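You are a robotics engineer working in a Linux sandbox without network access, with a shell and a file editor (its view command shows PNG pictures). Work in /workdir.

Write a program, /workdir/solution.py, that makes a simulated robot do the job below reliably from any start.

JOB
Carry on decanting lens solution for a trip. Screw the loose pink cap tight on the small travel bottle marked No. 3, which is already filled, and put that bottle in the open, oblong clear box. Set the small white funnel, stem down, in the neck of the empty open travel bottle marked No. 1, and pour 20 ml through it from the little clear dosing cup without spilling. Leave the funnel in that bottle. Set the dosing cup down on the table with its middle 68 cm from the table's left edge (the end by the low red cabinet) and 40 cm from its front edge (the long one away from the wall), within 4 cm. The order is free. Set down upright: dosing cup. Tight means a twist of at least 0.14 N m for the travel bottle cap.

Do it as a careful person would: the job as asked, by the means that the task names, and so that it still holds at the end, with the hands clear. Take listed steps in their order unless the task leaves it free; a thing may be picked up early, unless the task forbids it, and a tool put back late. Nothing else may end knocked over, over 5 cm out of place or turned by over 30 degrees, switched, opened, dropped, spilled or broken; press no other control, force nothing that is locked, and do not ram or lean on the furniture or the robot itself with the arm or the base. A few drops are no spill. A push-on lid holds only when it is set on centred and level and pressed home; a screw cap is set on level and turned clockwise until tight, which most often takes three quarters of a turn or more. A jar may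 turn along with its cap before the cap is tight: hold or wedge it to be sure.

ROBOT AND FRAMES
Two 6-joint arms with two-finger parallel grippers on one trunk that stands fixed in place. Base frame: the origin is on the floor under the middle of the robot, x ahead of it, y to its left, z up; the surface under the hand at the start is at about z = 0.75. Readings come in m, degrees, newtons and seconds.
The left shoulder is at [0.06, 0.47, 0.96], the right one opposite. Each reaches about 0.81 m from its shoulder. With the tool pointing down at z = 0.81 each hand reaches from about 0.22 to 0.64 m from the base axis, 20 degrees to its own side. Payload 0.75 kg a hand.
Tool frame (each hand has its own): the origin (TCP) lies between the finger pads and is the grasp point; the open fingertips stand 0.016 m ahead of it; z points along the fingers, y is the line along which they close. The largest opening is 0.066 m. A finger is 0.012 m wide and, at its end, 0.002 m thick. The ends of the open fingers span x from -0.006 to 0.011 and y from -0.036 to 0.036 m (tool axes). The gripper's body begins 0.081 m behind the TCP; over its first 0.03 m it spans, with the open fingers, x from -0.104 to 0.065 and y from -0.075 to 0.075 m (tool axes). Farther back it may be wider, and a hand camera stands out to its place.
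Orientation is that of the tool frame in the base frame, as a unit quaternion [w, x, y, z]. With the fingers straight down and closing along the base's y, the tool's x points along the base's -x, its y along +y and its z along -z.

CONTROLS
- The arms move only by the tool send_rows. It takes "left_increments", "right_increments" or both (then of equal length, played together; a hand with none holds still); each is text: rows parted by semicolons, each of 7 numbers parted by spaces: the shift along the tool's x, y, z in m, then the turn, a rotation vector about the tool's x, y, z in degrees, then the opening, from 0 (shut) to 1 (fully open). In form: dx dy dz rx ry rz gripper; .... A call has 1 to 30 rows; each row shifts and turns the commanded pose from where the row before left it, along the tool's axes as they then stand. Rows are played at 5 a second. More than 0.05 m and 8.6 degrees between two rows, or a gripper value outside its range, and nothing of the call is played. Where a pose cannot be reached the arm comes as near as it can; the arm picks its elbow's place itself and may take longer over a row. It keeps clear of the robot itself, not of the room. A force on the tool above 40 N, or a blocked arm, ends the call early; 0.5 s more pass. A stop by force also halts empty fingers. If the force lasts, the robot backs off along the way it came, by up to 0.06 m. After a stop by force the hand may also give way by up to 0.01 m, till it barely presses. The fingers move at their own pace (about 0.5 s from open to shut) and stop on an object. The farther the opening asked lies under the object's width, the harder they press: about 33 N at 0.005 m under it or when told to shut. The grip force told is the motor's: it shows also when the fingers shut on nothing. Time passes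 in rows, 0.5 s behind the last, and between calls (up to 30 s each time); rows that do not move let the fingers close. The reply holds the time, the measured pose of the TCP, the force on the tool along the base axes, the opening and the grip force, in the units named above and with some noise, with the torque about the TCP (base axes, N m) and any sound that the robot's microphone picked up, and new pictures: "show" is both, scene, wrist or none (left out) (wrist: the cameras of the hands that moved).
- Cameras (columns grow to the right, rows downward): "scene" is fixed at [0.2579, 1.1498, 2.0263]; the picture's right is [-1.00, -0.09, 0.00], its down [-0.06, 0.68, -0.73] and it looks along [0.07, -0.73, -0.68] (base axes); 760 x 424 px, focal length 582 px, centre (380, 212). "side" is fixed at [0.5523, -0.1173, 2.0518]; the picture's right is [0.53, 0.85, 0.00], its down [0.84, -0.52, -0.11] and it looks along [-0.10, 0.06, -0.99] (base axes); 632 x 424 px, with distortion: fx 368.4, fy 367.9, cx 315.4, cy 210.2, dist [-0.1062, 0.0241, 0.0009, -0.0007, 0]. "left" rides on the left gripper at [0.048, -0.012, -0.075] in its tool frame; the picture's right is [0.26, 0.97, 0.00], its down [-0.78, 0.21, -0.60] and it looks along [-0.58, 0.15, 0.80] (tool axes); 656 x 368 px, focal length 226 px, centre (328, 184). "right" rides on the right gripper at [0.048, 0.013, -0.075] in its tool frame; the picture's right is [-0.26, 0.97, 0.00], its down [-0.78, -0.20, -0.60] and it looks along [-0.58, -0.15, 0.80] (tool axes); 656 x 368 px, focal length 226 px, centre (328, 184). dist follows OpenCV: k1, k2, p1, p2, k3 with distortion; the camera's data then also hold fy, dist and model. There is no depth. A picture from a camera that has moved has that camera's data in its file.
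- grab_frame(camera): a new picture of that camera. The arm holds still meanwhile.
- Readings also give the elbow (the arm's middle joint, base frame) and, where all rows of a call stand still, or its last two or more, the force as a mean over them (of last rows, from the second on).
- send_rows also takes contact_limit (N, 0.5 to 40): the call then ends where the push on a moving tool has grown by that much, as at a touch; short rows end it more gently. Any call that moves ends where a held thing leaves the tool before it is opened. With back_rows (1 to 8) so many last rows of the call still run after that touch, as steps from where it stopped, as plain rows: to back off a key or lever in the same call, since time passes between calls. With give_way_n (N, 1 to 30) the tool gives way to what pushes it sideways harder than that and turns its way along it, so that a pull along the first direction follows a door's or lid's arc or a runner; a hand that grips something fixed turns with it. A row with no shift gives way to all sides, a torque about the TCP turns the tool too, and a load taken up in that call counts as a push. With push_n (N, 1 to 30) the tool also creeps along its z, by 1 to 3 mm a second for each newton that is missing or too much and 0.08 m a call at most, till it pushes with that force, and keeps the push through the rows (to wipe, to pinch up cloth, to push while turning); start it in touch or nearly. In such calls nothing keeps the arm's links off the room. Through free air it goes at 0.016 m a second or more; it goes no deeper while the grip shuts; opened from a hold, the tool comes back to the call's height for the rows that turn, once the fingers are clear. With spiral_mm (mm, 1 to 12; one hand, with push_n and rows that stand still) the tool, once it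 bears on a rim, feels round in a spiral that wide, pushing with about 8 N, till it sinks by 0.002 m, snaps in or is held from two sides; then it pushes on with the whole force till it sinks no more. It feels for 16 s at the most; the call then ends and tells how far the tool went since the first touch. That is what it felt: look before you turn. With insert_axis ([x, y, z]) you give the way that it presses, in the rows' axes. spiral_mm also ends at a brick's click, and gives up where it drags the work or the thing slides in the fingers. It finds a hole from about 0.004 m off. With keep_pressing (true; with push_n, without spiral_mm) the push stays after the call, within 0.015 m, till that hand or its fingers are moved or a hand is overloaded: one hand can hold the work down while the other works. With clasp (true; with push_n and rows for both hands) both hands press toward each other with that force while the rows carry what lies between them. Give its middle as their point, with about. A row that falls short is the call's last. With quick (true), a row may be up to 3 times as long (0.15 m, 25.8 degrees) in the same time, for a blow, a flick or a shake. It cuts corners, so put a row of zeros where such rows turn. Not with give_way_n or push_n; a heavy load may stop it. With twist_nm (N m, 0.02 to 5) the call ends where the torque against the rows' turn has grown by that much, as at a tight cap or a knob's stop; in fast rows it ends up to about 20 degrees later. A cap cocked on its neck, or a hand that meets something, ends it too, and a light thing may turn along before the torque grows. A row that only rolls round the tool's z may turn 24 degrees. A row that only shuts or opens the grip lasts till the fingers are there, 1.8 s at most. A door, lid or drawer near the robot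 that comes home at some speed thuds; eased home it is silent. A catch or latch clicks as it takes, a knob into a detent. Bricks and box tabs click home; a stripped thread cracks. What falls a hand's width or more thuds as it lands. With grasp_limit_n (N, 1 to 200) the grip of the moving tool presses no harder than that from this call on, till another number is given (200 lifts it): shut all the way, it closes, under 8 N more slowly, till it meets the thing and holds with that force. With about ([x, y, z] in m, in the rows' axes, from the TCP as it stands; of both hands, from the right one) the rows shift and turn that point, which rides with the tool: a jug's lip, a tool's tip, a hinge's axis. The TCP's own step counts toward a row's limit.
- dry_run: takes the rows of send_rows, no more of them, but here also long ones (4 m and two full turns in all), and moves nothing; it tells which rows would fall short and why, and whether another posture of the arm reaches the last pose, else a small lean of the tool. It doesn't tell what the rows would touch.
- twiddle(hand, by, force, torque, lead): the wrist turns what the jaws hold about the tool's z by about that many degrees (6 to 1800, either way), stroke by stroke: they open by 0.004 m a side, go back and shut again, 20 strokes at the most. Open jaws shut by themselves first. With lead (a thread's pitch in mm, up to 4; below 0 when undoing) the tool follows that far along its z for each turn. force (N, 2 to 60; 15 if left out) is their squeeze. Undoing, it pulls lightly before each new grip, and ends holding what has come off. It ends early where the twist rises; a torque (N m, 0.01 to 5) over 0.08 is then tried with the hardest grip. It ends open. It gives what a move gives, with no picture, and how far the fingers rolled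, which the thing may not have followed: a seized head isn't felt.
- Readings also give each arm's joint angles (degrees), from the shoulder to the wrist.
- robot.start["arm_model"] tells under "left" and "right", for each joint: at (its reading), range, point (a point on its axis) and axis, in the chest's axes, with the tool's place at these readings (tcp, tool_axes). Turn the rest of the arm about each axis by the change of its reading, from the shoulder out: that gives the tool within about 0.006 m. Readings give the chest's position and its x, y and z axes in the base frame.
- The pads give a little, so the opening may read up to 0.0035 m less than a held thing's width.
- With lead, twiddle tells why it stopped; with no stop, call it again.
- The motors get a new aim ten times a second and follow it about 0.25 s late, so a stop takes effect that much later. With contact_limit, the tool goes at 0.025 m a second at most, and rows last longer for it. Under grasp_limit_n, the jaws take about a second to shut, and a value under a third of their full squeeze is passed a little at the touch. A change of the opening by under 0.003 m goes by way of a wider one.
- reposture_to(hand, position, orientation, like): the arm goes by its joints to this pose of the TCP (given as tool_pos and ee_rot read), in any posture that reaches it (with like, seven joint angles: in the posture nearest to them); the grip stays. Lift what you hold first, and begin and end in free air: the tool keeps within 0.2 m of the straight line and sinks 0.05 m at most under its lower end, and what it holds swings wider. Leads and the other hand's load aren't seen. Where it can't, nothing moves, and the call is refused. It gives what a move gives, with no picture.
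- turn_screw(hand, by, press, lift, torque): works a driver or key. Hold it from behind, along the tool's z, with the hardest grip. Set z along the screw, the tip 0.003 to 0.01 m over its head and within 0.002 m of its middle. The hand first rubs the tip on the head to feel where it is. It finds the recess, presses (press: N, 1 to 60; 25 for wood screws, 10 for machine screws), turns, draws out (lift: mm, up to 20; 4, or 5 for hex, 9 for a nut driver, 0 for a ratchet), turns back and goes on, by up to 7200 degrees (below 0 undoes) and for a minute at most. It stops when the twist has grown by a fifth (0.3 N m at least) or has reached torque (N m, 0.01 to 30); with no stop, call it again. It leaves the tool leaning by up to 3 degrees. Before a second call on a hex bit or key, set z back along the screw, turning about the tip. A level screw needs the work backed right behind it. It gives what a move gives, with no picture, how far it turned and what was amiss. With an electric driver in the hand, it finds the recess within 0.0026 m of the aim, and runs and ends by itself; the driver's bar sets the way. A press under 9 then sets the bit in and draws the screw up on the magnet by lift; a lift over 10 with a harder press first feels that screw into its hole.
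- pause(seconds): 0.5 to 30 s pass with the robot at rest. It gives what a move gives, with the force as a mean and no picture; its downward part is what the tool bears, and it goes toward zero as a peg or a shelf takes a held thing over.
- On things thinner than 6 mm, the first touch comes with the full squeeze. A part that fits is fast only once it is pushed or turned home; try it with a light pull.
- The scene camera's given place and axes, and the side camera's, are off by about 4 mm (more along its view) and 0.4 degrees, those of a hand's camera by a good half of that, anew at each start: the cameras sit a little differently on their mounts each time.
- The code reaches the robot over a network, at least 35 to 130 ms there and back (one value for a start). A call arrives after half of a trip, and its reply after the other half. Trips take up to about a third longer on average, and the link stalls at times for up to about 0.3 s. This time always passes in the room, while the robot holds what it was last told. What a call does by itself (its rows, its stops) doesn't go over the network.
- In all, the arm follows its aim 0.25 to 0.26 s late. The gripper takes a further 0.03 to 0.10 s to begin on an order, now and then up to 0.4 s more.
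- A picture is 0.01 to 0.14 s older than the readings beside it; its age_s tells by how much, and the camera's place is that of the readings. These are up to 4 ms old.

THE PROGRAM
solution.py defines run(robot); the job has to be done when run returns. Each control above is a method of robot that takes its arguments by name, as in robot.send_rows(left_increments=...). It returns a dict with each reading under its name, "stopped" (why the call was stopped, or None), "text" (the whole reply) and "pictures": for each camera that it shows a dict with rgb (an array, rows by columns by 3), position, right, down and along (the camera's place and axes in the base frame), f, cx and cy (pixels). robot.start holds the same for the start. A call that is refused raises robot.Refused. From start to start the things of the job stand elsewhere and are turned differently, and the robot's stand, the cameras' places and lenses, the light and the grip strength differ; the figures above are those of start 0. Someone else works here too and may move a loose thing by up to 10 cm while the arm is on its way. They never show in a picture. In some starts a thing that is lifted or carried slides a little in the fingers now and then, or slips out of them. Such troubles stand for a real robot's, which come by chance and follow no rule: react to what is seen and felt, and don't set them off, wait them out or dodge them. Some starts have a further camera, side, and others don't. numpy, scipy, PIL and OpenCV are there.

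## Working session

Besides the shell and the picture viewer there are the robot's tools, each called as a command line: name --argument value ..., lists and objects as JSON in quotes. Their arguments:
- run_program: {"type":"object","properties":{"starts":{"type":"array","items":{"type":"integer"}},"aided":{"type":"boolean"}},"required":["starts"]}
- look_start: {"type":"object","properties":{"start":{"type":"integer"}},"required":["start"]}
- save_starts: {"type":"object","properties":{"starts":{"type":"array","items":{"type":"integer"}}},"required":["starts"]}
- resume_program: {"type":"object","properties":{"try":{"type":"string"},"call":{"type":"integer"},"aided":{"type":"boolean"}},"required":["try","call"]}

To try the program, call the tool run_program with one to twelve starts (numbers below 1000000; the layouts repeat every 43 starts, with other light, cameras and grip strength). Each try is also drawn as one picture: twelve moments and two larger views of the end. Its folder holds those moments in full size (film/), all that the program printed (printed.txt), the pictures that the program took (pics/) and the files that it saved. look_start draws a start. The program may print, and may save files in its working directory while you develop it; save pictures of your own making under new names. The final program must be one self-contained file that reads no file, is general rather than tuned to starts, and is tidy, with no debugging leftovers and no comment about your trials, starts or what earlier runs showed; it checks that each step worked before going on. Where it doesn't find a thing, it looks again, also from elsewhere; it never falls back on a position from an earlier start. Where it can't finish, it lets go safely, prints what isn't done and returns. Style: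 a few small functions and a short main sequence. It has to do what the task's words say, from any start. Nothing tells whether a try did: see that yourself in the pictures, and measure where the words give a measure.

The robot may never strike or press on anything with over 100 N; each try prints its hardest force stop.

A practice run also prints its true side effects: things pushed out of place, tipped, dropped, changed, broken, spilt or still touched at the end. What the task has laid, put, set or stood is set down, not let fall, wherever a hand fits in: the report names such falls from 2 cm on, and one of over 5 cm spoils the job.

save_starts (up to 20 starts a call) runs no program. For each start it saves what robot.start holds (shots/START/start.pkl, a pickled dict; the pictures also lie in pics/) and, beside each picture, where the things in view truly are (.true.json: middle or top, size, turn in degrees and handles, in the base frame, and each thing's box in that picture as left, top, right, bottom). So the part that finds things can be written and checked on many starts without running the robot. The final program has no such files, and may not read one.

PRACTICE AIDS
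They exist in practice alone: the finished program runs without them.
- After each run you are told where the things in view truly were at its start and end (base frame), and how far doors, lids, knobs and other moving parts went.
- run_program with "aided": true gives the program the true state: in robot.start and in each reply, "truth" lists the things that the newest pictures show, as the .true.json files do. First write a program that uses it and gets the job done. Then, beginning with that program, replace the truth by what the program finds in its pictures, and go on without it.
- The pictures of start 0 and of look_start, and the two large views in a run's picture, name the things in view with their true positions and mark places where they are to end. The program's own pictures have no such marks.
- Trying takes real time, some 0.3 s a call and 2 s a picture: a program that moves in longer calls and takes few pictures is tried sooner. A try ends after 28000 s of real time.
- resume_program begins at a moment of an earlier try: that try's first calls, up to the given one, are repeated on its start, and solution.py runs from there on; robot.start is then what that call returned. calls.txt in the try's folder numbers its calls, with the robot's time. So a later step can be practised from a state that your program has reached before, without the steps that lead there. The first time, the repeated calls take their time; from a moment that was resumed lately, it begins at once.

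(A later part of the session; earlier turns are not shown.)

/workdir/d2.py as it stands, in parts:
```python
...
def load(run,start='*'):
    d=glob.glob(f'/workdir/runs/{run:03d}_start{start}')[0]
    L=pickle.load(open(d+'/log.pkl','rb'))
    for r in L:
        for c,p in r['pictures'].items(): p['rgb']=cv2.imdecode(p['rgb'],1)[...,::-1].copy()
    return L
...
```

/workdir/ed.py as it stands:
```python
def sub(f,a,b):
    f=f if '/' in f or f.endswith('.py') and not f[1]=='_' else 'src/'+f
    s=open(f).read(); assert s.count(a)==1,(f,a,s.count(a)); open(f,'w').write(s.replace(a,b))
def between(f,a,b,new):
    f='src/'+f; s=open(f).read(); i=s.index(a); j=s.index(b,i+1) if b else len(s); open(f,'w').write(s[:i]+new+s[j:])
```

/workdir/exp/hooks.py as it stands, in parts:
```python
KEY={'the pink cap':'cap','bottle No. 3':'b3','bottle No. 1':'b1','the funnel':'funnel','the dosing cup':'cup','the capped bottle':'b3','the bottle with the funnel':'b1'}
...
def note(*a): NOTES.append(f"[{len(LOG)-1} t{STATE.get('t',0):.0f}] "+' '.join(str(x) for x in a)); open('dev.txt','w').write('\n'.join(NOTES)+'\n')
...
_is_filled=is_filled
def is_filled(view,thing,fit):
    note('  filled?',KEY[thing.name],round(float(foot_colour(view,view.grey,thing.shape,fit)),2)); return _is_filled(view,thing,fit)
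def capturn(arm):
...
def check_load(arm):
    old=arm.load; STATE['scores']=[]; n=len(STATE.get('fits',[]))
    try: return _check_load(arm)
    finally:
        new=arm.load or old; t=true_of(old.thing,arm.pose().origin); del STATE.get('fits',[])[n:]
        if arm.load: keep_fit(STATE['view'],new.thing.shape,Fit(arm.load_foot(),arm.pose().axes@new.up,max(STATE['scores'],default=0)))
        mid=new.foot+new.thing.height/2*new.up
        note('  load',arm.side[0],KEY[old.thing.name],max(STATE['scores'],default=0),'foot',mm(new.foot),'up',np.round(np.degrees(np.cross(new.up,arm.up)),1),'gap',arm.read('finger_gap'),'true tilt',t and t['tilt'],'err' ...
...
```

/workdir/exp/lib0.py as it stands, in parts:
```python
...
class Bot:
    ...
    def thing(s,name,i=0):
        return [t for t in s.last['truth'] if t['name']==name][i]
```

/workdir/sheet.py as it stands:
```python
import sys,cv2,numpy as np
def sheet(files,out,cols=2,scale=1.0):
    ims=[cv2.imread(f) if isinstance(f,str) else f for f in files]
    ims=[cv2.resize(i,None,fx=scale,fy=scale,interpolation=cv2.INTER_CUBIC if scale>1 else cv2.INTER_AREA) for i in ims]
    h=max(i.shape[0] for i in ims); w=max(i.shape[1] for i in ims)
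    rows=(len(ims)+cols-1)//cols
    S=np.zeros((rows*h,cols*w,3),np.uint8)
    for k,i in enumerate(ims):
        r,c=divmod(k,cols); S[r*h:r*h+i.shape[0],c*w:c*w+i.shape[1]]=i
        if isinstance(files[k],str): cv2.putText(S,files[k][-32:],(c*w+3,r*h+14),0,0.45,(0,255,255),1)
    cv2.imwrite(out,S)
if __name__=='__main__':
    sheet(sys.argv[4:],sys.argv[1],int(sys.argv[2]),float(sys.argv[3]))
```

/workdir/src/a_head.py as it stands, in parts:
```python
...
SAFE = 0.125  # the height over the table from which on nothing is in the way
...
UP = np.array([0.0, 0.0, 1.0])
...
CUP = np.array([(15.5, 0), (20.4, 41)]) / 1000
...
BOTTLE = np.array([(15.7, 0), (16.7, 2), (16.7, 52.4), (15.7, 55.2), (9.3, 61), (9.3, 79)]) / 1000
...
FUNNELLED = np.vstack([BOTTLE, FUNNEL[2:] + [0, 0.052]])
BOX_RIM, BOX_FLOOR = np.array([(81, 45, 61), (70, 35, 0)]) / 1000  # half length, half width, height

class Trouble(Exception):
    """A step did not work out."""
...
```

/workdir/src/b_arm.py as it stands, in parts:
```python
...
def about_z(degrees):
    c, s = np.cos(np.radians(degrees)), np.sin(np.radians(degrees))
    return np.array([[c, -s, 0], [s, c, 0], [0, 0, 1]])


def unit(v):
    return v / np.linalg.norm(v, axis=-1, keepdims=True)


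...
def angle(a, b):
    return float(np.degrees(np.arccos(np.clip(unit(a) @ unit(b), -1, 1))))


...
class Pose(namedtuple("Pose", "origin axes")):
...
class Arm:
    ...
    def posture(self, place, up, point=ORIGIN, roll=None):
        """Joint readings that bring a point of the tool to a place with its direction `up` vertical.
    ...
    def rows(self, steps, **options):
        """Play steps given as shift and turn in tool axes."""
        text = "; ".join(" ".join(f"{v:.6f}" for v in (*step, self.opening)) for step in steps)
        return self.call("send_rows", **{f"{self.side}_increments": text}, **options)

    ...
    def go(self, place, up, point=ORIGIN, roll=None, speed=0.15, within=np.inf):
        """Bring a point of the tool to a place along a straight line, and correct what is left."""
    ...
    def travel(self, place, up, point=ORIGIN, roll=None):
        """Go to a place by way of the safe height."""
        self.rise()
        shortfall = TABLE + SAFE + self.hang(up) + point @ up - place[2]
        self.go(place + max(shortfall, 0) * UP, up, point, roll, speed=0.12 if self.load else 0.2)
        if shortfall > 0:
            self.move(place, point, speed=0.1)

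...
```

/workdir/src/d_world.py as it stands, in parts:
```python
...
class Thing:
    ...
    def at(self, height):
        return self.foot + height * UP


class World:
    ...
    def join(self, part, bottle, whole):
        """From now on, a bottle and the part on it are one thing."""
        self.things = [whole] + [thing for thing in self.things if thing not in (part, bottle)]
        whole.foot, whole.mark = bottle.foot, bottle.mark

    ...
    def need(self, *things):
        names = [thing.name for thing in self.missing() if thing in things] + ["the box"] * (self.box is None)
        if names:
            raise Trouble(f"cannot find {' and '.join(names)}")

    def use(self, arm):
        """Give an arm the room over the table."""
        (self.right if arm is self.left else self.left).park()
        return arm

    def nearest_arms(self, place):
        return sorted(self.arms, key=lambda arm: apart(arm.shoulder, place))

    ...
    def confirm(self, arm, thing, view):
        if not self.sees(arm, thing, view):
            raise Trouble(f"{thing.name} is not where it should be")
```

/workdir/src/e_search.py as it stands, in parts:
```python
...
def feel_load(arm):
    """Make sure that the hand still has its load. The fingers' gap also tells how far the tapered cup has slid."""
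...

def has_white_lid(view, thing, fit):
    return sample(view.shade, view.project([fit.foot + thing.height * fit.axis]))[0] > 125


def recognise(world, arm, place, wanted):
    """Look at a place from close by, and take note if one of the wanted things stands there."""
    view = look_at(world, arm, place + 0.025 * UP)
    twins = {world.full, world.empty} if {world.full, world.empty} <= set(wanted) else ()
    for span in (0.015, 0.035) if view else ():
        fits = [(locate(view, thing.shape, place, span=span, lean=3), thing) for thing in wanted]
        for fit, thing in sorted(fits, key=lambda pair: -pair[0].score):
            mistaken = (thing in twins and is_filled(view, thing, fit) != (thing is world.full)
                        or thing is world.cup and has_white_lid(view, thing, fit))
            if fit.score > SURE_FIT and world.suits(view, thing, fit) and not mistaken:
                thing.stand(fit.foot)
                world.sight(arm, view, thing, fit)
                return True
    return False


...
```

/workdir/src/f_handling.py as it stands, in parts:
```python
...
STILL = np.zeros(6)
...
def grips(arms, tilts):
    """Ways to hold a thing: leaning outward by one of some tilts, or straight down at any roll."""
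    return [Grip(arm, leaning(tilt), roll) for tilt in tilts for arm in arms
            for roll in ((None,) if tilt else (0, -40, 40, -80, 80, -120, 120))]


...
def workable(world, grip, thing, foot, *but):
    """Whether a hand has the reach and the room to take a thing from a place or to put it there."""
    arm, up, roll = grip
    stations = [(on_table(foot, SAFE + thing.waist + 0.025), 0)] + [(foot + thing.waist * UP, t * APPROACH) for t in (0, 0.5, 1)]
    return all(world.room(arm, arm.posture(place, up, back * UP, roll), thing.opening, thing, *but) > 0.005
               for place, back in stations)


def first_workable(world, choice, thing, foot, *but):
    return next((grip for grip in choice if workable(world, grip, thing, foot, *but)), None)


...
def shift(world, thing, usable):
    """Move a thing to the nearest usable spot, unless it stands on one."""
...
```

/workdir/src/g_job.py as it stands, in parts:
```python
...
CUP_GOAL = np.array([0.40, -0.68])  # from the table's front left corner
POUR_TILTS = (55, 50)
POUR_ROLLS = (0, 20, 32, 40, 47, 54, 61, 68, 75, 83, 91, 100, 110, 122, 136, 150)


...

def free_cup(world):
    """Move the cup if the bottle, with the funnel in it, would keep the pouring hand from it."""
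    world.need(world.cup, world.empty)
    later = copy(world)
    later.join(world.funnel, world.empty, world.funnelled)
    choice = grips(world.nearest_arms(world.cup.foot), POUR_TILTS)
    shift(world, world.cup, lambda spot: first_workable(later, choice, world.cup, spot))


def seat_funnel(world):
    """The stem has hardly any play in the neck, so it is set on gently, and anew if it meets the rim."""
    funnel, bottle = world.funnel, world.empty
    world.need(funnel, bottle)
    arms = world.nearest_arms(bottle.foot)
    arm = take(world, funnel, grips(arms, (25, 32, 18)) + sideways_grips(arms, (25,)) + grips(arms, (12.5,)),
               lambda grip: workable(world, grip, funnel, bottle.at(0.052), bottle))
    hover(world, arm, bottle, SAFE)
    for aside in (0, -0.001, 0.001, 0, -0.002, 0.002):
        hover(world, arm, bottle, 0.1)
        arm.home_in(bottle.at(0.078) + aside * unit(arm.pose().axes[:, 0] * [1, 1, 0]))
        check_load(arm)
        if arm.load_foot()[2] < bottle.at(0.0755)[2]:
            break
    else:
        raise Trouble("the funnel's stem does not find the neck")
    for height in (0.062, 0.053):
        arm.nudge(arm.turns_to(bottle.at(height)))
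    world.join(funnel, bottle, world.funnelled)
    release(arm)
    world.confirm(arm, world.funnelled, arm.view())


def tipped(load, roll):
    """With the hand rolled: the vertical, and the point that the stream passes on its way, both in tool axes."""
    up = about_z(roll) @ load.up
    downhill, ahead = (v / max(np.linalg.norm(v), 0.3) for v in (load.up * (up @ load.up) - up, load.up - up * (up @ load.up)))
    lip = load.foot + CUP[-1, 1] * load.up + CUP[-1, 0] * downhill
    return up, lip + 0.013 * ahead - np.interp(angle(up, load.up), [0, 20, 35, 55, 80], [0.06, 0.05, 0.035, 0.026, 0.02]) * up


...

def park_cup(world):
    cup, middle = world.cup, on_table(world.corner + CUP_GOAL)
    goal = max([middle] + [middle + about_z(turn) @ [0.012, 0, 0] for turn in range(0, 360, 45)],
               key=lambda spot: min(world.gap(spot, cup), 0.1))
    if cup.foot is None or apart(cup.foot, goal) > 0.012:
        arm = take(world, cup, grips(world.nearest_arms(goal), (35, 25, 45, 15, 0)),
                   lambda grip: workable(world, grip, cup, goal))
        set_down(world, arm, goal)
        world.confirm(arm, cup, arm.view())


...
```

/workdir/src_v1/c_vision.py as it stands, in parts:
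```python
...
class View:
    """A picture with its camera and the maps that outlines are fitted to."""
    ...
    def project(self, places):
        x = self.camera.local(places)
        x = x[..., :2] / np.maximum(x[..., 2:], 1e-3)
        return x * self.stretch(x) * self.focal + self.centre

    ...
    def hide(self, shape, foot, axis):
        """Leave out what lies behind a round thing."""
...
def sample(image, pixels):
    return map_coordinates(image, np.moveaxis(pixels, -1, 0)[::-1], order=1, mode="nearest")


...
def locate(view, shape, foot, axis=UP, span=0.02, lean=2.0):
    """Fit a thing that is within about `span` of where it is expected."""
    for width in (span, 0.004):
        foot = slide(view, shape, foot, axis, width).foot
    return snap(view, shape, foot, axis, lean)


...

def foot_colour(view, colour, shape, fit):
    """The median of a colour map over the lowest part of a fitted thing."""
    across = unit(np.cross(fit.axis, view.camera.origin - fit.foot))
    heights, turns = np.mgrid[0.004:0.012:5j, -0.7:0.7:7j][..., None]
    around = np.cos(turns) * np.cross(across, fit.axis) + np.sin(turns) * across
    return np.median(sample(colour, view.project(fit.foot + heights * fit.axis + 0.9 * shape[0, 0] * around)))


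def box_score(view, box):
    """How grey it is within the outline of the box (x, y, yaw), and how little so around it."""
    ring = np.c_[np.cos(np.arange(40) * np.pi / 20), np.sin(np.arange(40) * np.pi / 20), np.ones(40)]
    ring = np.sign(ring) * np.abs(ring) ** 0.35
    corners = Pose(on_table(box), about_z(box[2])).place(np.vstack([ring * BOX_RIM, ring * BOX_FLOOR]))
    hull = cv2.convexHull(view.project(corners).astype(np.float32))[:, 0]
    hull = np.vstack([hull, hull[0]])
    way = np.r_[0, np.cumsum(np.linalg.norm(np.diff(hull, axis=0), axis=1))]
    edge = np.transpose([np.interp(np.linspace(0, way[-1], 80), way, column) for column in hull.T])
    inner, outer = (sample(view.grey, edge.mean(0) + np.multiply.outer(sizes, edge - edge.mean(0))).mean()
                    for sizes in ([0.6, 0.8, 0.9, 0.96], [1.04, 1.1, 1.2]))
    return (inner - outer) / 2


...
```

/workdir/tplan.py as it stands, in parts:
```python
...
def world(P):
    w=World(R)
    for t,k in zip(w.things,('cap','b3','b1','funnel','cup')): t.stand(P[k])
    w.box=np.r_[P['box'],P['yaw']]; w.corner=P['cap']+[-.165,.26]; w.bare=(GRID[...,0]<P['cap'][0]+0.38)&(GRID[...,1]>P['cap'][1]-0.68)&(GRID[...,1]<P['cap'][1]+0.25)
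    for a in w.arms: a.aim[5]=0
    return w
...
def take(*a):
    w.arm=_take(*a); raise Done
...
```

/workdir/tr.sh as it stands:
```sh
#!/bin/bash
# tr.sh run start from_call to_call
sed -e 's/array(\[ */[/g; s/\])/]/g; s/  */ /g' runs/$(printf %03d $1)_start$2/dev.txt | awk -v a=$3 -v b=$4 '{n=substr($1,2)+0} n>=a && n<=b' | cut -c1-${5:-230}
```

```bash
cd /workdir; python3 - <<'E'
from ed import *
sub('src/g_job.py','''POUR_TILTS = (55, 50)
POUR_ROLLS = (0, 20, 32, 40, 47, 54, 61, 68, 75, 83, 91, 100, 110, 122, 136, 150)
''','''POUR_TILTS = (55, 50, 45)
DOSE = 20  # ml, which is less than the cup holds
DOSE_TIP, TIP_PER_ML = 70, 2  # how far the cup is tipped for the dose, and how much farther for each ml more
''')
between('src/g_job.py','def free_cup(world):','def seat_funnel','''def pours(world, grip):
    """Whether a grip on the cup serves for pouring, which needs a wrist that is not quite straight."""
    arm, up, roll = grip
    bottle = world.funnelled
    return (roll is None and angle(up, -UP) > 40 and workable(world, grip, world.cup, bottle.at(SAFE), bottle)
            and abs(arm.posture(bottle.at(SAFE + world.cup.waist), up)[4]) > 4)


def free_cup(world):
    """Move the cup if the bottle, with the funnel in it, would keep the pouring hand from it."""
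    world.need(world.cup, world.empty)
    later = copy(world)
    later.join(world.funnel, world.empty, world.funnelled)
    choice = [grip for grip in grips(world.nearest_arms(world.cup.foot), POUR_TILTS) if pours(later, grip)]
    shift(world, world.cup, lambda spot: first_workable(later, choice, world.cup, spot))


''')
between('src/g_job.py','def tipped(load, roll):','def park_cup','''def tipped(load, tip):
    """With the cup tipped by rolling the hand: the vertical, and the place for the funnel's mouth, in tool axes.

    That place is a little behind the lip, because a slow stream clings to the cup's wall.
    """
    steep = load.up[2] ** 2
    up = about_z(np.degrees(np.arccos(min((np.cos(np.radians(tip)) - steep) / (1 - steep), 1)))) @ load.up
    downhill, ahead = (v / max(np.linalg.norm(v), 0.3) for v in (load.up * (up @ load.up) - up, load.up - up * (up @ load.up)))
    lip = load.foot + CUP[-1, 1] * load.up + CUP[-1, 0] * downhill
    return up, lip - 0.005 * ahead - np.interp(tip, [0, 20, 35, 55, 80], [0.06, 0.05, 0.035, 0.026, 0.02]) * up


def tip_cup(arm, mouth, most):
    """Tip the cup over the funnel's mouth, let it run out that far, and right it."""
    for tip in (0, 12, 21, *np.linspace(33, most, 4)):
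        feel_load(arm)
        arm.go(mouth, *tipped(arm.load, tip), speed=0.04 if tip else 0.1, within=0.003 if tip < 30 else np.inf)
    arm.rows([STILL] * 15)
    for tip in (55, 28, 0):
        arm.go(mouth + 0.008 * UP, *tipped(arm.load, tip), speed=0.1)


def read_dose(world, arm):
    """Look at the bottle past the cup: where it stands, and how many ml are in it."""
    bottle = world.funnelled
    world.use(arm).travel(bottle.at(SAFE) + 0.135 * unit((arm.shoulder - bottle.foot) * [1, 1, 0]), arm.load.up, arm.load.foot)
    view = check_load(arm)
    world.confirm(arm, bottle, view)
    return liquid_level(view, locate(view, bottle.shape, bottle.foot, span=0.006)) * ML_PER_M


def pour(world):
    cup, bottle = world.cup, world.funnelled
    world.need(cup, bottle)
    arm = take(world, cup, grips(world.nearest_arms(cup.foot) if cup.foot is not None else world.arms, POUR_TILTS),
               lambda grip: pours(world, grip))
    tip, dose = DOSE_TIP, read_dose(world, arm)
    while dose < DOSE + 0.2 and tip < 90:
        tip_cup(arm, bottle.at(bottle.height), tip)
        dose = read_dose(world, arm)
        tip += TIP_PER_ML * np.clip(DOSE + 1 - dose, 1, 4)
    if dose < DOSE - 1:
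        raise Trouble(f"only {dose:.0f} ml can be seen in the bottle")


''')
sub('src/c_vision.py','''def box_score(view, box):''','''def liquid_level(view, fit):
    """How high a fitted bottle is filled. The surface has a bright near rim and is greyer than what lies behind it."""
    if not is_filled(view, fit):
        return 0.0
    heights = np.arange(0.008, 0.04, 0.0002)
    near, far = (view.project(wall(view, fit, heights, radius)) for radius in (0.0155, -0.0155))
    bright, grey = sample(view.shade, near).mean(1), sample(view.rgb[..., 2] / (view.rgb[..., 0] + 1), far).mean(1)
    rim = 2 * bright[10:-10] - 1.5 * bright[:-20] - 0.5 * bright[17:-3] + 50 * (grey[:-20] - grey[20:])
    return heights[10 + rim.argmax()]


def box_score(view, box):''')
between('src/c_vision.py','def foot_colour(view','def liquid_level','''def wall(view, fit, heights, radius):
    """Places on the side of a fitted thing that faces the camera, a row for each height."""
    across, turns = unit(np.cross(fit.axis, view.camera.origin - fit.foot)), np.linspace(-0.8, 0.8, 21)[:, None]
    around = np.cos(turns) * np.cross(across, fit.axis) + np.sin(turns) * across
    return fit.foot + np.multiply.outer(heights, fit.axis)[:, None] + radius * around


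def foot_colour(view, colour, shape, fit):
    """The median of a colour map over the lowest part of a fitted thing."""
    return np.median(sample(colour, view.project(wall(view, fit, np.linspace(0.004, 0.012, 5), 0.9 * shape[0, 0]))))


def is_filled(view, fit):
    """The wood shows through an empty bottle's foot, but not through a filled one's."""
    return foot_colour(view, view.grey, BOTTLE, fit) > -0.4


''')
between('src/e_search.py','def is_filled(view','def has_white_lid','')
sub('src/e_search.py','is_filled(view, thing, fit) !=','is_filled(view, fit) !=')
sub('src/a_head.py','BOX_RIM, BOX_FLOOR =','ML_PER_M = 875  # of liquid in a bottle\nBOX_RIM, BOX_FLOOR =')
sub('exp/hooks.py','''def is_filled(view,thing,fit):
    note('  filled?',KEY[thing.name],round(float(foot_colour(view,view.grey,thing.shape,fit)),2)); return _is_filled(view,thing,fit)''','''def is_filled(view,fit):
    note('  filled?',round(float(foot_colour(view,view.grey,BOTTLE,fit)),2)); return _is_filled(view,fit)
_read_dose=read_dose
def read_dose(w,arm):
    d=_read_dose(w,arm); note('  dose %.1f'%d); return d
_tip_cup=tip_cup
def tip_cup(arm,mouth,most):
    note('tip_cup %.0f'%most); _tip_cup(arm,mouth,most)''')
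E
cat > t37.py <<'E'
from d2 import *
for o in pickle.load(open('levels.pkl','rb')):
    v=View(o['picture'],Pose(*o['camera'])); v.hide(CUP,*o['cup']); fit=locate(v,FUNNELLED,o['foot'],span=0.006)
    print(o['name'],'%.2f %.1f'%(foot_colour(v,v.grey,BOTTLE,fit),liquid_level(v,fit)*ML_PER_M),end=' | ')
E
python3 t37.py; sed -n 25,60p tplan.py; ./tr.sh 29 16 130 400 220
```

```text
  for w.least_bend in (50,44,38,32):
    try: return step(w)
    except Done: OUT.append('|'); return w.arm
    except NoRoom: OUT.append('RELAX')
  raise Trouble('none')
def plan(w):
    arm=upto(screw_cap_on); w.join(w.cap,w.full,w.capped); w.capped.foot=None; arm.load=Load(w.capped,0.083*UP,-UP); arm.at=np.array([.33,.12,1]); arm.roll=0
    arm=upto(pack_bottle); arm.load=None; w.things.remove(w.capped)
    upto(free_cup); arm=upto(seat_funnel); arm.load=None; w.join(w.funnel,w.empty,w.funnelled)
    b=w.funnelled; arm=upto(pour); arm.at=b.foot; rooms=[]
    for roll in POUR_ROLLS:
        rooms.append(w.room(arm,arm.posture(b.at(b.height),*tipped(arm.load,roll)),0.035))
    OUT.append('room %.0f'%(1e3*min(rooms))); upto(park_cup)
if __name__=='__main__':
  for s,P in A.items():
    OUT.clear(); t0=time.time(); w=world(P)
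    try: plan(w)
    except Trouble as e: OUT.append('TROUBLE '+str(e))
    print(s,' '.join(OUT),'%.0fs'%(time.time()-t0))
[139 t291] home 27 calls, miss [-1.6 0.6 -3.5] aimed [0. 0.2 0.4]
[140 t293] call l [] tcp [416 142 836] q5 -160 F [4.8, -3.8, 10.8] M [0.03, -0.17, -0.04] gaps 0.0252 0.0661
[141 t298] call l [] tcp [417 143 834] q5 154 F [0.8, 1.2, 9.8] M [0.01, -0.1, 0.07] gaps 0.0252 0.0661
[145 t304] tighten_cap 
[152 t333] load l b3 0.43 foot [ 0.5 -0.1 84.1] up [-0.5 -1. 0. ] gap 0.0252 true tilt 0 err [1 1 2] z 167 rel 67
[158 t358] call l ['stopped in row 20 (left hand): the torque grew by the amount asked; the commanded pose is now the measured one'] tcp [ 329 122 1004] q5 -74 F [-3.9, 4.5, -3.5] M [-0.35, -0.16, -0.09] gaps 0.0252 0.02
[164 t373] pack_bottle 
[164 t373] set_down ('left', [355, 145, 750]
[168 t378] load l b3 0.61 foot [ 1.7 0.3 82.3] up [ 0.8 -0.1 -0. ] gap 0.0252 true tilt 0 err [1 0 3] z 28 rel 2
[174 t388] sees l b3 True [0.82] moved [ 0.9 -0.8 0.1] err ([2, 0], 0)
[174 t388] pick ('b3', 'right', 45, None)
[178 t400] sees r b3 True [0.66] moved [-0.8 -0.8 -0.7] err ([1, 0], 0)
[181 t405] sees r b3 True [0.65] moved [-0.9 -1.1 0.2] err ([0, -2], 0)
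[189 t423] load r b3 0.47 foot [54.5 -0. 56. ] up [-0.1 -0.2 0.1] gap 0.0248 true tilt 2 err [0 0 3] z 111 rel 2
[193 t434] load r b3 0.46 foot [54.4 0.1 56.2] up [ 0. -0.3 -0. ] gap 0.0248 true tilt 0 err [-2 1 4] z 133 rel 1
[193 t434] box r True ([1, -2], 0)
[193 t434] set_down ('right', [662, -145, 752]
[196 t443] load r b3 0.14 foot [54.4 0.1 56.2] up [0. 0. 0.] gap 0.0248 true tilt 0 err [-2 0 3] z 23 rel 2
[202 t453] free_cup 
[202 t453] seat_funnel 
[202 t453] pick ('funnel', 'right', 0, 80)
[205 t460] sees r funnel True [0.7] moved [ 0.2 -1.2 0.2] err ([1, 2], 0)
[208 t468] sees r funnel True [0.91] moved [-0.4 0.9 0. ] err ([1, 3], 0)
[215 t485] load r funnel 0 foot [-0.3 -0. 54.8] up [0. 0. 0.] gap 0.0 true tilt 69 err [-20 105 131] z 118 
[215 t485] TROUBLE the funnel is not in the hand
[215 t485] regroup 
[219 t493] sees r b1 True [0.61] moved [-0.7 -0.8 1. ] err ([-1, 0], 0)
[221 t496] sees r cup True [0.78] moved [ 0.1 -0.3 0. ] err ([1, 1], 0)
[223 t501] box r True ([1, -2], 0)
[223 t501] find_missing ['funnel']
[367 t864] seat_funnel 
[367 t864] TROUBLE cannot find the funnel
[367 t864] regroup 
[373 t878] sees r b1 True [0.61] moved [-0. -0.1 -0.1] err ([-1, 0], 0)
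[375 t880] sees r cup True [0.77] moved [-0.4 -0.2 -0. ] err ([0, 0], 0)
[377 t885] box r True ([1, -2], 0)
[377 t885] find_missing ['funnel']Traceback (most recent call last):
  File "<stdin>", line 8, in <module>
  File "/workdir/ed.py", line 5, in between
    f='src/'+f; s=open(f).read(); i=s.index(a); j=s.index(b,i+1) if b else len(s); open(f,'w').write(s[:i]+new+s[j:])
                  ~~~~^^^
FileNotFoundError: [Errno 2] No such file or directory: 'src/src/g_job.py'
Traceback (most recent call last):
  File "/workdir/t37.py", line 4, in <module>
    print(o['name'],'%.2f %.1f'%(foot_colour(v,v.grey,BOTTLE,fit),liquid_level(v,fit)*ML_PER_M),end=' | ')
                                                                  ^^^^^^^^^^^^
NameError: name 'liquid_level' is not defined
```

```bash
cd /workdir; cat ed.py; grep -n "POUR_ROLLS\|DOSE" src/g_job.py; grep -n "forget_aim" exp/devwrap.py
```

```text
def sub(f,a,b):
    f=f if '/' in f or f.endswith('.py') and not f[1]=='_' else 'src/'+f
    s=open(f).read(); assert s.count(a)==1,(f,a,s.count(a)); open(f,'w').write(s.replace(a,b))
def between(f,a,b,new):
    f='src/'+f; s=open(f).read(); i=s.index(a); j=s.index(b,i+1) if b else len(s); open(f,'w').write(s[:i]+new+s[j:])
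6:DOSE = 20  # ml, which is less than the cup holds
7:DOSE_TIP, TIP_PER_ML = 70, 2  # how far the cup is tipped for the dose, and how much farther for each ml more
131:    for roll in POUR_ROLLS:
63:        a.forget_aim()
```

```bash
cd /workdir; sed -i "s|f='src/'+f; s=open|f=f if '/' in f else 'src/'+f; s=open|" ed.py; python3 - <<'E'
from ed import *
between('src/g_job.py','def free_cup(world):','def seat_funnel','''def pours(world, grip):
    """Whether a grip on the cup serves for pouring, which needs a wrist that is not quite straight."""
    arm, up, roll = grip
    bottle = world.funnelled
    return (roll is None and angle(up, -UP) > 40 and workable(world, grip, world.cup, bottle.at(SAFE), bottle)
            and abs(arm.posture(bottle.at(SAFE + world.cup.waist), up)[4]) > 4)


def free_cup(world):
    """Move the cup if the bottle, with the funnel in it, would keep the pouring hand from it."""
    world.need(world.cup, world.empty)
    later = copy(world)
    later.join(world.funnel, world.empty, world.funnelled)
    choice = [grip for grip in grips(world.nearest_arms(world.cup.foot), POUR_TILTS) if pours(later, grip)]
    shift(world, world.cup, lambda spot: first_workable(later, choice, world.cup, spot))


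''')
between('src/g_job.py','def tipped(load, roll):','def park_cup','''def tipped(load, tip):
    """With the cup tipped by rolling the hand: the vertical, and the place for the funnel's mouth, in tool axes.

    That place is a little behind the lip, because a slow stream clings to the cup's wall.
    """
    steep = load.up[2] ** 2
    up = about_z(np.degrees(np.arccos(np.clip((np.cos(np.radians(tip)) - steep) / (1 - steep), -1, 1)))) @ load.up
    downhill, ahead = (v / max(np.linalg.norm(v), 0.3) for v in (load.up * (up @ load.up) - up, load.up - up * (up @ load.up)))
    lip = load.foot + CUP[-1, 1] * load.up + CUP[-1, 0] * downhill
    return up, lip - 0.005 * ahead - np.interp(tip, [0, 20, 35, 55, 80], [0.06, 0.05, 0.035, 0.026, 0.02]) * up


def tip_cup(arm, mouth, most):
    """Tip the cup over the funnel's mouth, let it run out that far, and right it."""
    for tip in (0, 12, 21, *np.linspace(33, most, 4)):
        feel_load(arm)
        arm.go(mouth, *tipped(arm.load, tip), speed=0.04 if tip else 0.1, within=0.003 if tip < 30 else np.inf)
    arm.rows([STILL] * 15)
    for tip in (55, 28, 0):
        arm.go(mouth + 0.008 * UP, *tipped(arm.load, tip), speed=0.1)


def read_dose(world, arm):
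    """Look at the bottle past the cup: where it stands, and how many ml are in it."""
    bottle = world.funnelled
    world.use(arm).travel(bottle.at(SAFE) + 0.135 * unit((arm.shoulder - bottle.foot) * [1, 1, 0]), arm.load.up, arm.load.foot)
    view = check_load(arm)
    world.confirm(arm, bottle, view)
    return liquid_level(view, locate(view, bottle.shape, bottle.foot, span=0.006)) * ML_PER_M


def pour(world):
    cup, bottle = world.cup, world.funnelled
    world.need(cup, bottle)
    arm = take(world, cup, grips(world.nearest_arms(cup.foot) if cup.foot is not None else world.arms, POUR_TILTS),
               lambda grip: pours(world, grip))
    tip, dose = DOSE_TIP, read_dose(world, arm)
    while dose < DOSE + 0.2 and tip < 90:
        tip_cup(arm, bottle.at(bottle.height), tip)
        dose = read_dose(world, arm)
        tip += TIP_PER_ML * np.clip(DOSE + 1 - dose, 1, 4)
    if dose < DOSE - 1:
        raise Trouble(f"only {dose:.0f} ml can be seen in the bottle")


''')
sub('src/c_vision.py','''def box_score(view, box):''','''def liquid_level(view, fit):
    """How high a fitted bottle is filled. The surface has a bright near rim and is greyer than what lies behind it."""
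    if not is_filled(view, fit):
        return 0.0
    heights = np.arange(0.008, 0.04, 0.0002)
    near, far = (view.project(wall(view, fit, heights, radius)) for radius in (0.0155, -0.0155))
    bright, grey = sample(view.shade, near).mean(1), sample(view.rgb[..., 2] / (view.rgb[..., 0] + 1), far).mean(1)
    rim = 2 * bright[10:-10] - 1.5 * bright[:-20] - 0.5 * bright[17:-3] + 50 * (grey[:-20] - grey[20:])
    return heights[10 + rim.argmax()]


def box_score(view, box):''')
between('src/c_vision.py','def foot_colour(view','def liquid_level','''def wall(view, fit, heights, radius):
    """Places on the side of a fitted thing that faces the camera, a row for each height."""
    across, turns = unit(np.cross(fit.axis, view.camera.origin - fit.foot)), np.linspace(-0.8, 0.8, 21)[:, None]
    around = np.cos(turns) * np.cross(across, fit.axis) + np.sin(turns) * across
    return fit.foot + np.multiply.outer(heights, fit.axis)[:, None] + radius * around


def foot_colour(view, colour, shape, fit):
    """The median of a colour map over the lowest part of a fitted thing."""
    return np.median(sample(colour, view.project(wall(view, fit, np.linspace(0.004, 0.012, 5), 0.9 * shape[0, 0]))))


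def is_filled(view, fit):
    """The wood shows through an empty bottle's foot, but not through a filled one's."""
    return foot_colour(view, view.grey, BOTTLE, fit) > -0.4


''')
between('src/e_search.py','def is_filled(view','def has_white_lid','')
sub('src/e_search.py','is_filled(view, thing, fit) !=','is_filled(view, fit) !=')
sub('src/a_head.py','BOX_RIM, BOX_FLOOR =','ML_PER_M = 875  # of liquid in a bottle\nBOX_RIM, BOX_FLOOR =')
sub('exp/hooks.py','''def is_filled(view,thing,fit):
    note('  filled?',KEY[thing.name],round(float(foot_colour(view,view.grey,thing.shape,fit)),2)); return _is_filled(view,thing,fit)''','''def is_filled(view,fit):
    note('  filled?',round(float(foot_colour(view,view.grey,BOTTLE,fit)),2)); return _is_filled(view,fit)
_read_dose=read_dose
def read_dose(w,arm):
    d=_read_dose(w,arm); note('  dose %.1f'%d); return d
_tip_cup=tip_cup
def tip_cup(arm,mouth,most):
    note('tip_cup %.0f'%most); _tip_cup(arm,mouth,most)''')
sub('./tplan.py',"for roll in POUR_ROLLS:","for roll in (0,21,45,70,80):")
E
python3 t37.py; echo; python3 tplan.py
```

```text
27_0 before 0.00 31.3 | 27_0 after 0.00 22.2 | 27_1 before 0.00 31.2 | 27_1 after 0.00 24.5 | 27_3 before 0.00 31.3 | 27_3 after 0.00 24.7 | 28_0 before 0.00 15.2 | 28_0 after 0.00 25.0 | 28_13 before -0.21 27.3 | 28_13 after 1.00 24.0 | 28_23 before -0.85 0.0 | 28_23 after 1.00 20.8 | 28_3 before 0.00 33.1 | 28_3 after 0.15 24.5 | 29_13 before -0.31 27.1 | 29_13 after 1.00 19.4 | 29_2 before -0.31 12.8 | 29_2 after 1.00 17.3 | 29_23 before 0.00 33.1 | 29_23 after 0.99 19.1 | 29_3 before -0.37 10.3 | 29_3 after 1.00 18.2 | 29_8 before 0.00 26.4 | 29_8 after 1.00 19.8 | 34_8 after 1.00 24.7 | 
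0 cap:l0 | ->1 bot:r45 | fun:l25 | cup:r55 | room 7 | 0s
1 3:l25 ->6 cap:l0 | ->1 bot:r35 | fun:r25 | cup:r55 | room 7 | 0s
2 cap:l0 | ->2 bot:l45 | fun:l32 | cup:r55 | room 7 | 0s
3 3:l25 ->6 cap:l0 | ->1 bot:r55 | fun:r25/-80 | cup:r55 | room 7 | 0s
4 3:l25 ->5 cap:l0 | ->1 bot:l35 | fun:l25 | cup:r50 | room 6 | 0s
5 cap:l0 | ->1 bot:l50 | cup:r25 ->4 fun:r25 | cup:r55 | room 7 | 0s
6 3:l25 ->5 cap:l0 | ->1 bot:l25 | fun:r25 | cup:r55 | room 7 | 0s
7 3:l25 ->3 cap:l0 | ->1 bot:l45 | fun:r25 | cup:r55 | room 7 | 0s
8 cap:l0 | ->1 bot:r35 | fun:l0 ->2 fun:l25 | cup:r55 | room 7 | 0s
9 cap:l0 | ->1 bot:l25 | fun:l25 | cup:r50 | room 6 | 0s
10 3:l25 ->7 cap:l0 | ->1 bot:l50 | fun:l25 ->3 fun:r32 | cup:r55 | room 7 | 1s
11 3:l25 ->4 cap:l0/-40 | ->1 bot:r35 | cup:r35 ->2 fun:l15 ->2 fun:r25 | cup:r55 | room 7 | 1s
12 cap:l0 | ->1 bot:r35 | fun:l0/-40 ->3 fun:r25 | cup:r55 | room 7 | 1s
13 3:r35 ->13 cap:l0 | ->1 bot:r55 | fun:r25/-45 | cup:r55 | room 7 | 0s
14 cap:l0 | ->4 bot:r45 | fun:l0/-40 ->2 fun:l25 | cup:r50 | room 6 | 0s
15 cap:l0 | ->1 bot:l35 | fun:l25 | cup:r55 | room 7 | 0s
16 3:l25 ->1 cap:l0 | ->1 bot:r45 | fun:r0/80 ->4 fun:r25 | cup:r55 | room 7 | 1s
17 cap:l0 | ->1 bot:l35 | fun:l25 | cup:r50 | room 6 | 0s
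18 3:l25 ->4 cap:l0 | ->1 bot:l35 | fun:r18 | cup:r55 | room 7 | 0s
19 cap:l0/-40 | ->6 bot:r45 | fun:r25 | cup:r55 | room 7 | 0s
20 3:l25 ->5 cap:l0 | ->1 bot:l45 | fun:l25 | cup:r50 | room 6 | 0s
21 cap:l0 | ->1 bot:r45 | fun:r25 | cup:r55 | room 7 | 0s
22 3:l25 ->2 cap:l0 | ->4 bot:r45 | fun:l25 | cup:r55 | room 7 | 0s
23 cap:l0 | ->1 bot:l25 | RELAX RELAX cup:r0/40 ->6 fun:r25 | cup:r55 | room 7 | 11s
25 3:l25 ->2 cap:l0 | ->1 bot:r35 | fun:l18 | cup:r55 | room 7 | 0s
26 cap:l0 | ->1 bot:l25 | fun:r25 | cup:r50 | room 6 | 0s
27 cap:l0 | ->1 bot:r35 | fun:r25 | cup:r55 | room 7 | 0s
28 3:l25 ->9 cap:l0 | ->1 bot:l45 | fun:l25 | cup:r55 | room 7 | 0s
29 cap:l0/-40 | ->6 bot:r55 | fun:l25 | cup:r55 | room 7 | 0s
30 3:l25 ->7 cap:l0 | ->1 bot:r45 | fun:l0/-40 ->2 fun:r25/-80 | cup:r55 | room 7 | 1s
31 3:r25 ->15 cap:l0 | ->1 bot:r50 | fun:r25 | cup:r55 | room 7 | 0s
32 cap:l0 | ->1 bot:l25 | fun:l0/120 ->6 fun:l25 | cup:r55 | room 7 | 1s
```

```bash
cd /workdir; python3 -c "
from d2 import *
L=load(29,16)
for c in range(207,217):
    r=L[c]; t=[t for t in r.get('truth',[]) if t['name']=='small funnel']
    print(c,r['t'],r['call'],{k:v for k,v in r['args'].items() if 'incr' not in k},r['right_tool_pos'],'gap',r['right_finger_gap'],r['right_finger_force'],t and (t[0]['centre'],t[0]['tilt']),[l for l in r['text'].split('\n') if not l.startswith(('left','right','t:','chest'))])
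ims=[L[c]['pictures']['right']['rgb'][...,::-1] for c in (208,215)]
cv2.imwrite('v/p.png',np.hstack(ims))
"
```

```text
207 466.8 send_rows {} [0.228, -0.0904, 0.874] gap 0.0658 0.0 ([0.226, -0.092, 0.778], 0) []
208 467.6 send_rows {'show': 'wrist'} [0.2281, -0.0907, 0.8728] gap 0.0658 0.1 ([0.226, -0.092, 0.778], 0) []
209 469.0 send_rows {} [0.2279, -0.0909, 0.8724] gap 0.0658 0.0 ([0.226, -0.092, 0.778], 0) []
210 471.0 send_rows {} [0.2273, -0.089, 0.8334] gap 0.0658 0.0 ([0.246, -0.197, 0.765], 69) []
211 472.9 send_rows {} [0.2269, -0.0889, 0.805] gap 0.0658 0.1 ([0.246, -0.197, 0.765], 69) []
212 479.1 send_rows {'grasp_limit_n': 7} [0.2265, -0.09, 0.8023] gap 0.0 7.4 ([0.246, -0.197, 0.765], 69) []
213 481.2 send_rows {'grasp_limit_n': 22} [0.2263, -0.0905, 0.8018] gap 0.0 7.2 ([0.246, -0.197, 0.765], 69) []
214 484.2 send_rows {} [0.2284, -0.0927, 0.9224] gap 0.0 8.0 ([0.246, -0.197, 0.765], 69) []
215 485.0 send_rows {'show': 'wrist'} [0.2285, -0.0925, 0.9228] gap 0.0 7.7 ([0.246, -0.197, 0.765], 69) []
216 486.1 send_rows {} [0.2287, -0.0923, 0.9233] gap 0.0 7.8 ([0.246, -0.197, 0.765], 69) []
```

View /workdir/v/p.png

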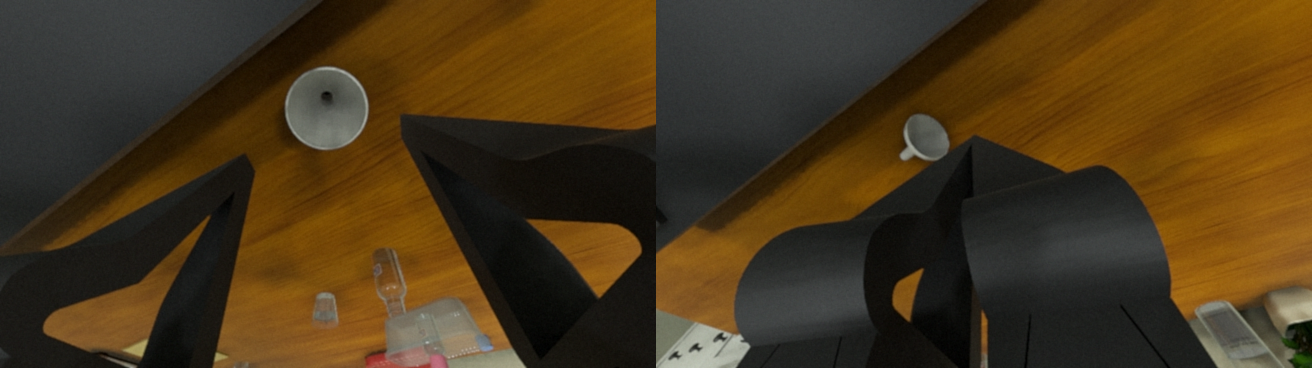

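```bash
cd /workdir; python3 - <<'E'
from ed import *
sub('src/c_vision.py','''    if not is_filled(view, fit):
        return 0.0''','''    if foot_colour(view, view.grey, BOTTLE, fit) < 0.4:
        return 0.0''')
sub('src/g_job.py','bottle.at(SAFE) + 0.135 *','bottle.at(SAFE) + 0.15 *')
E
python3 build.py common hooks
```

```text
1464 lines
```

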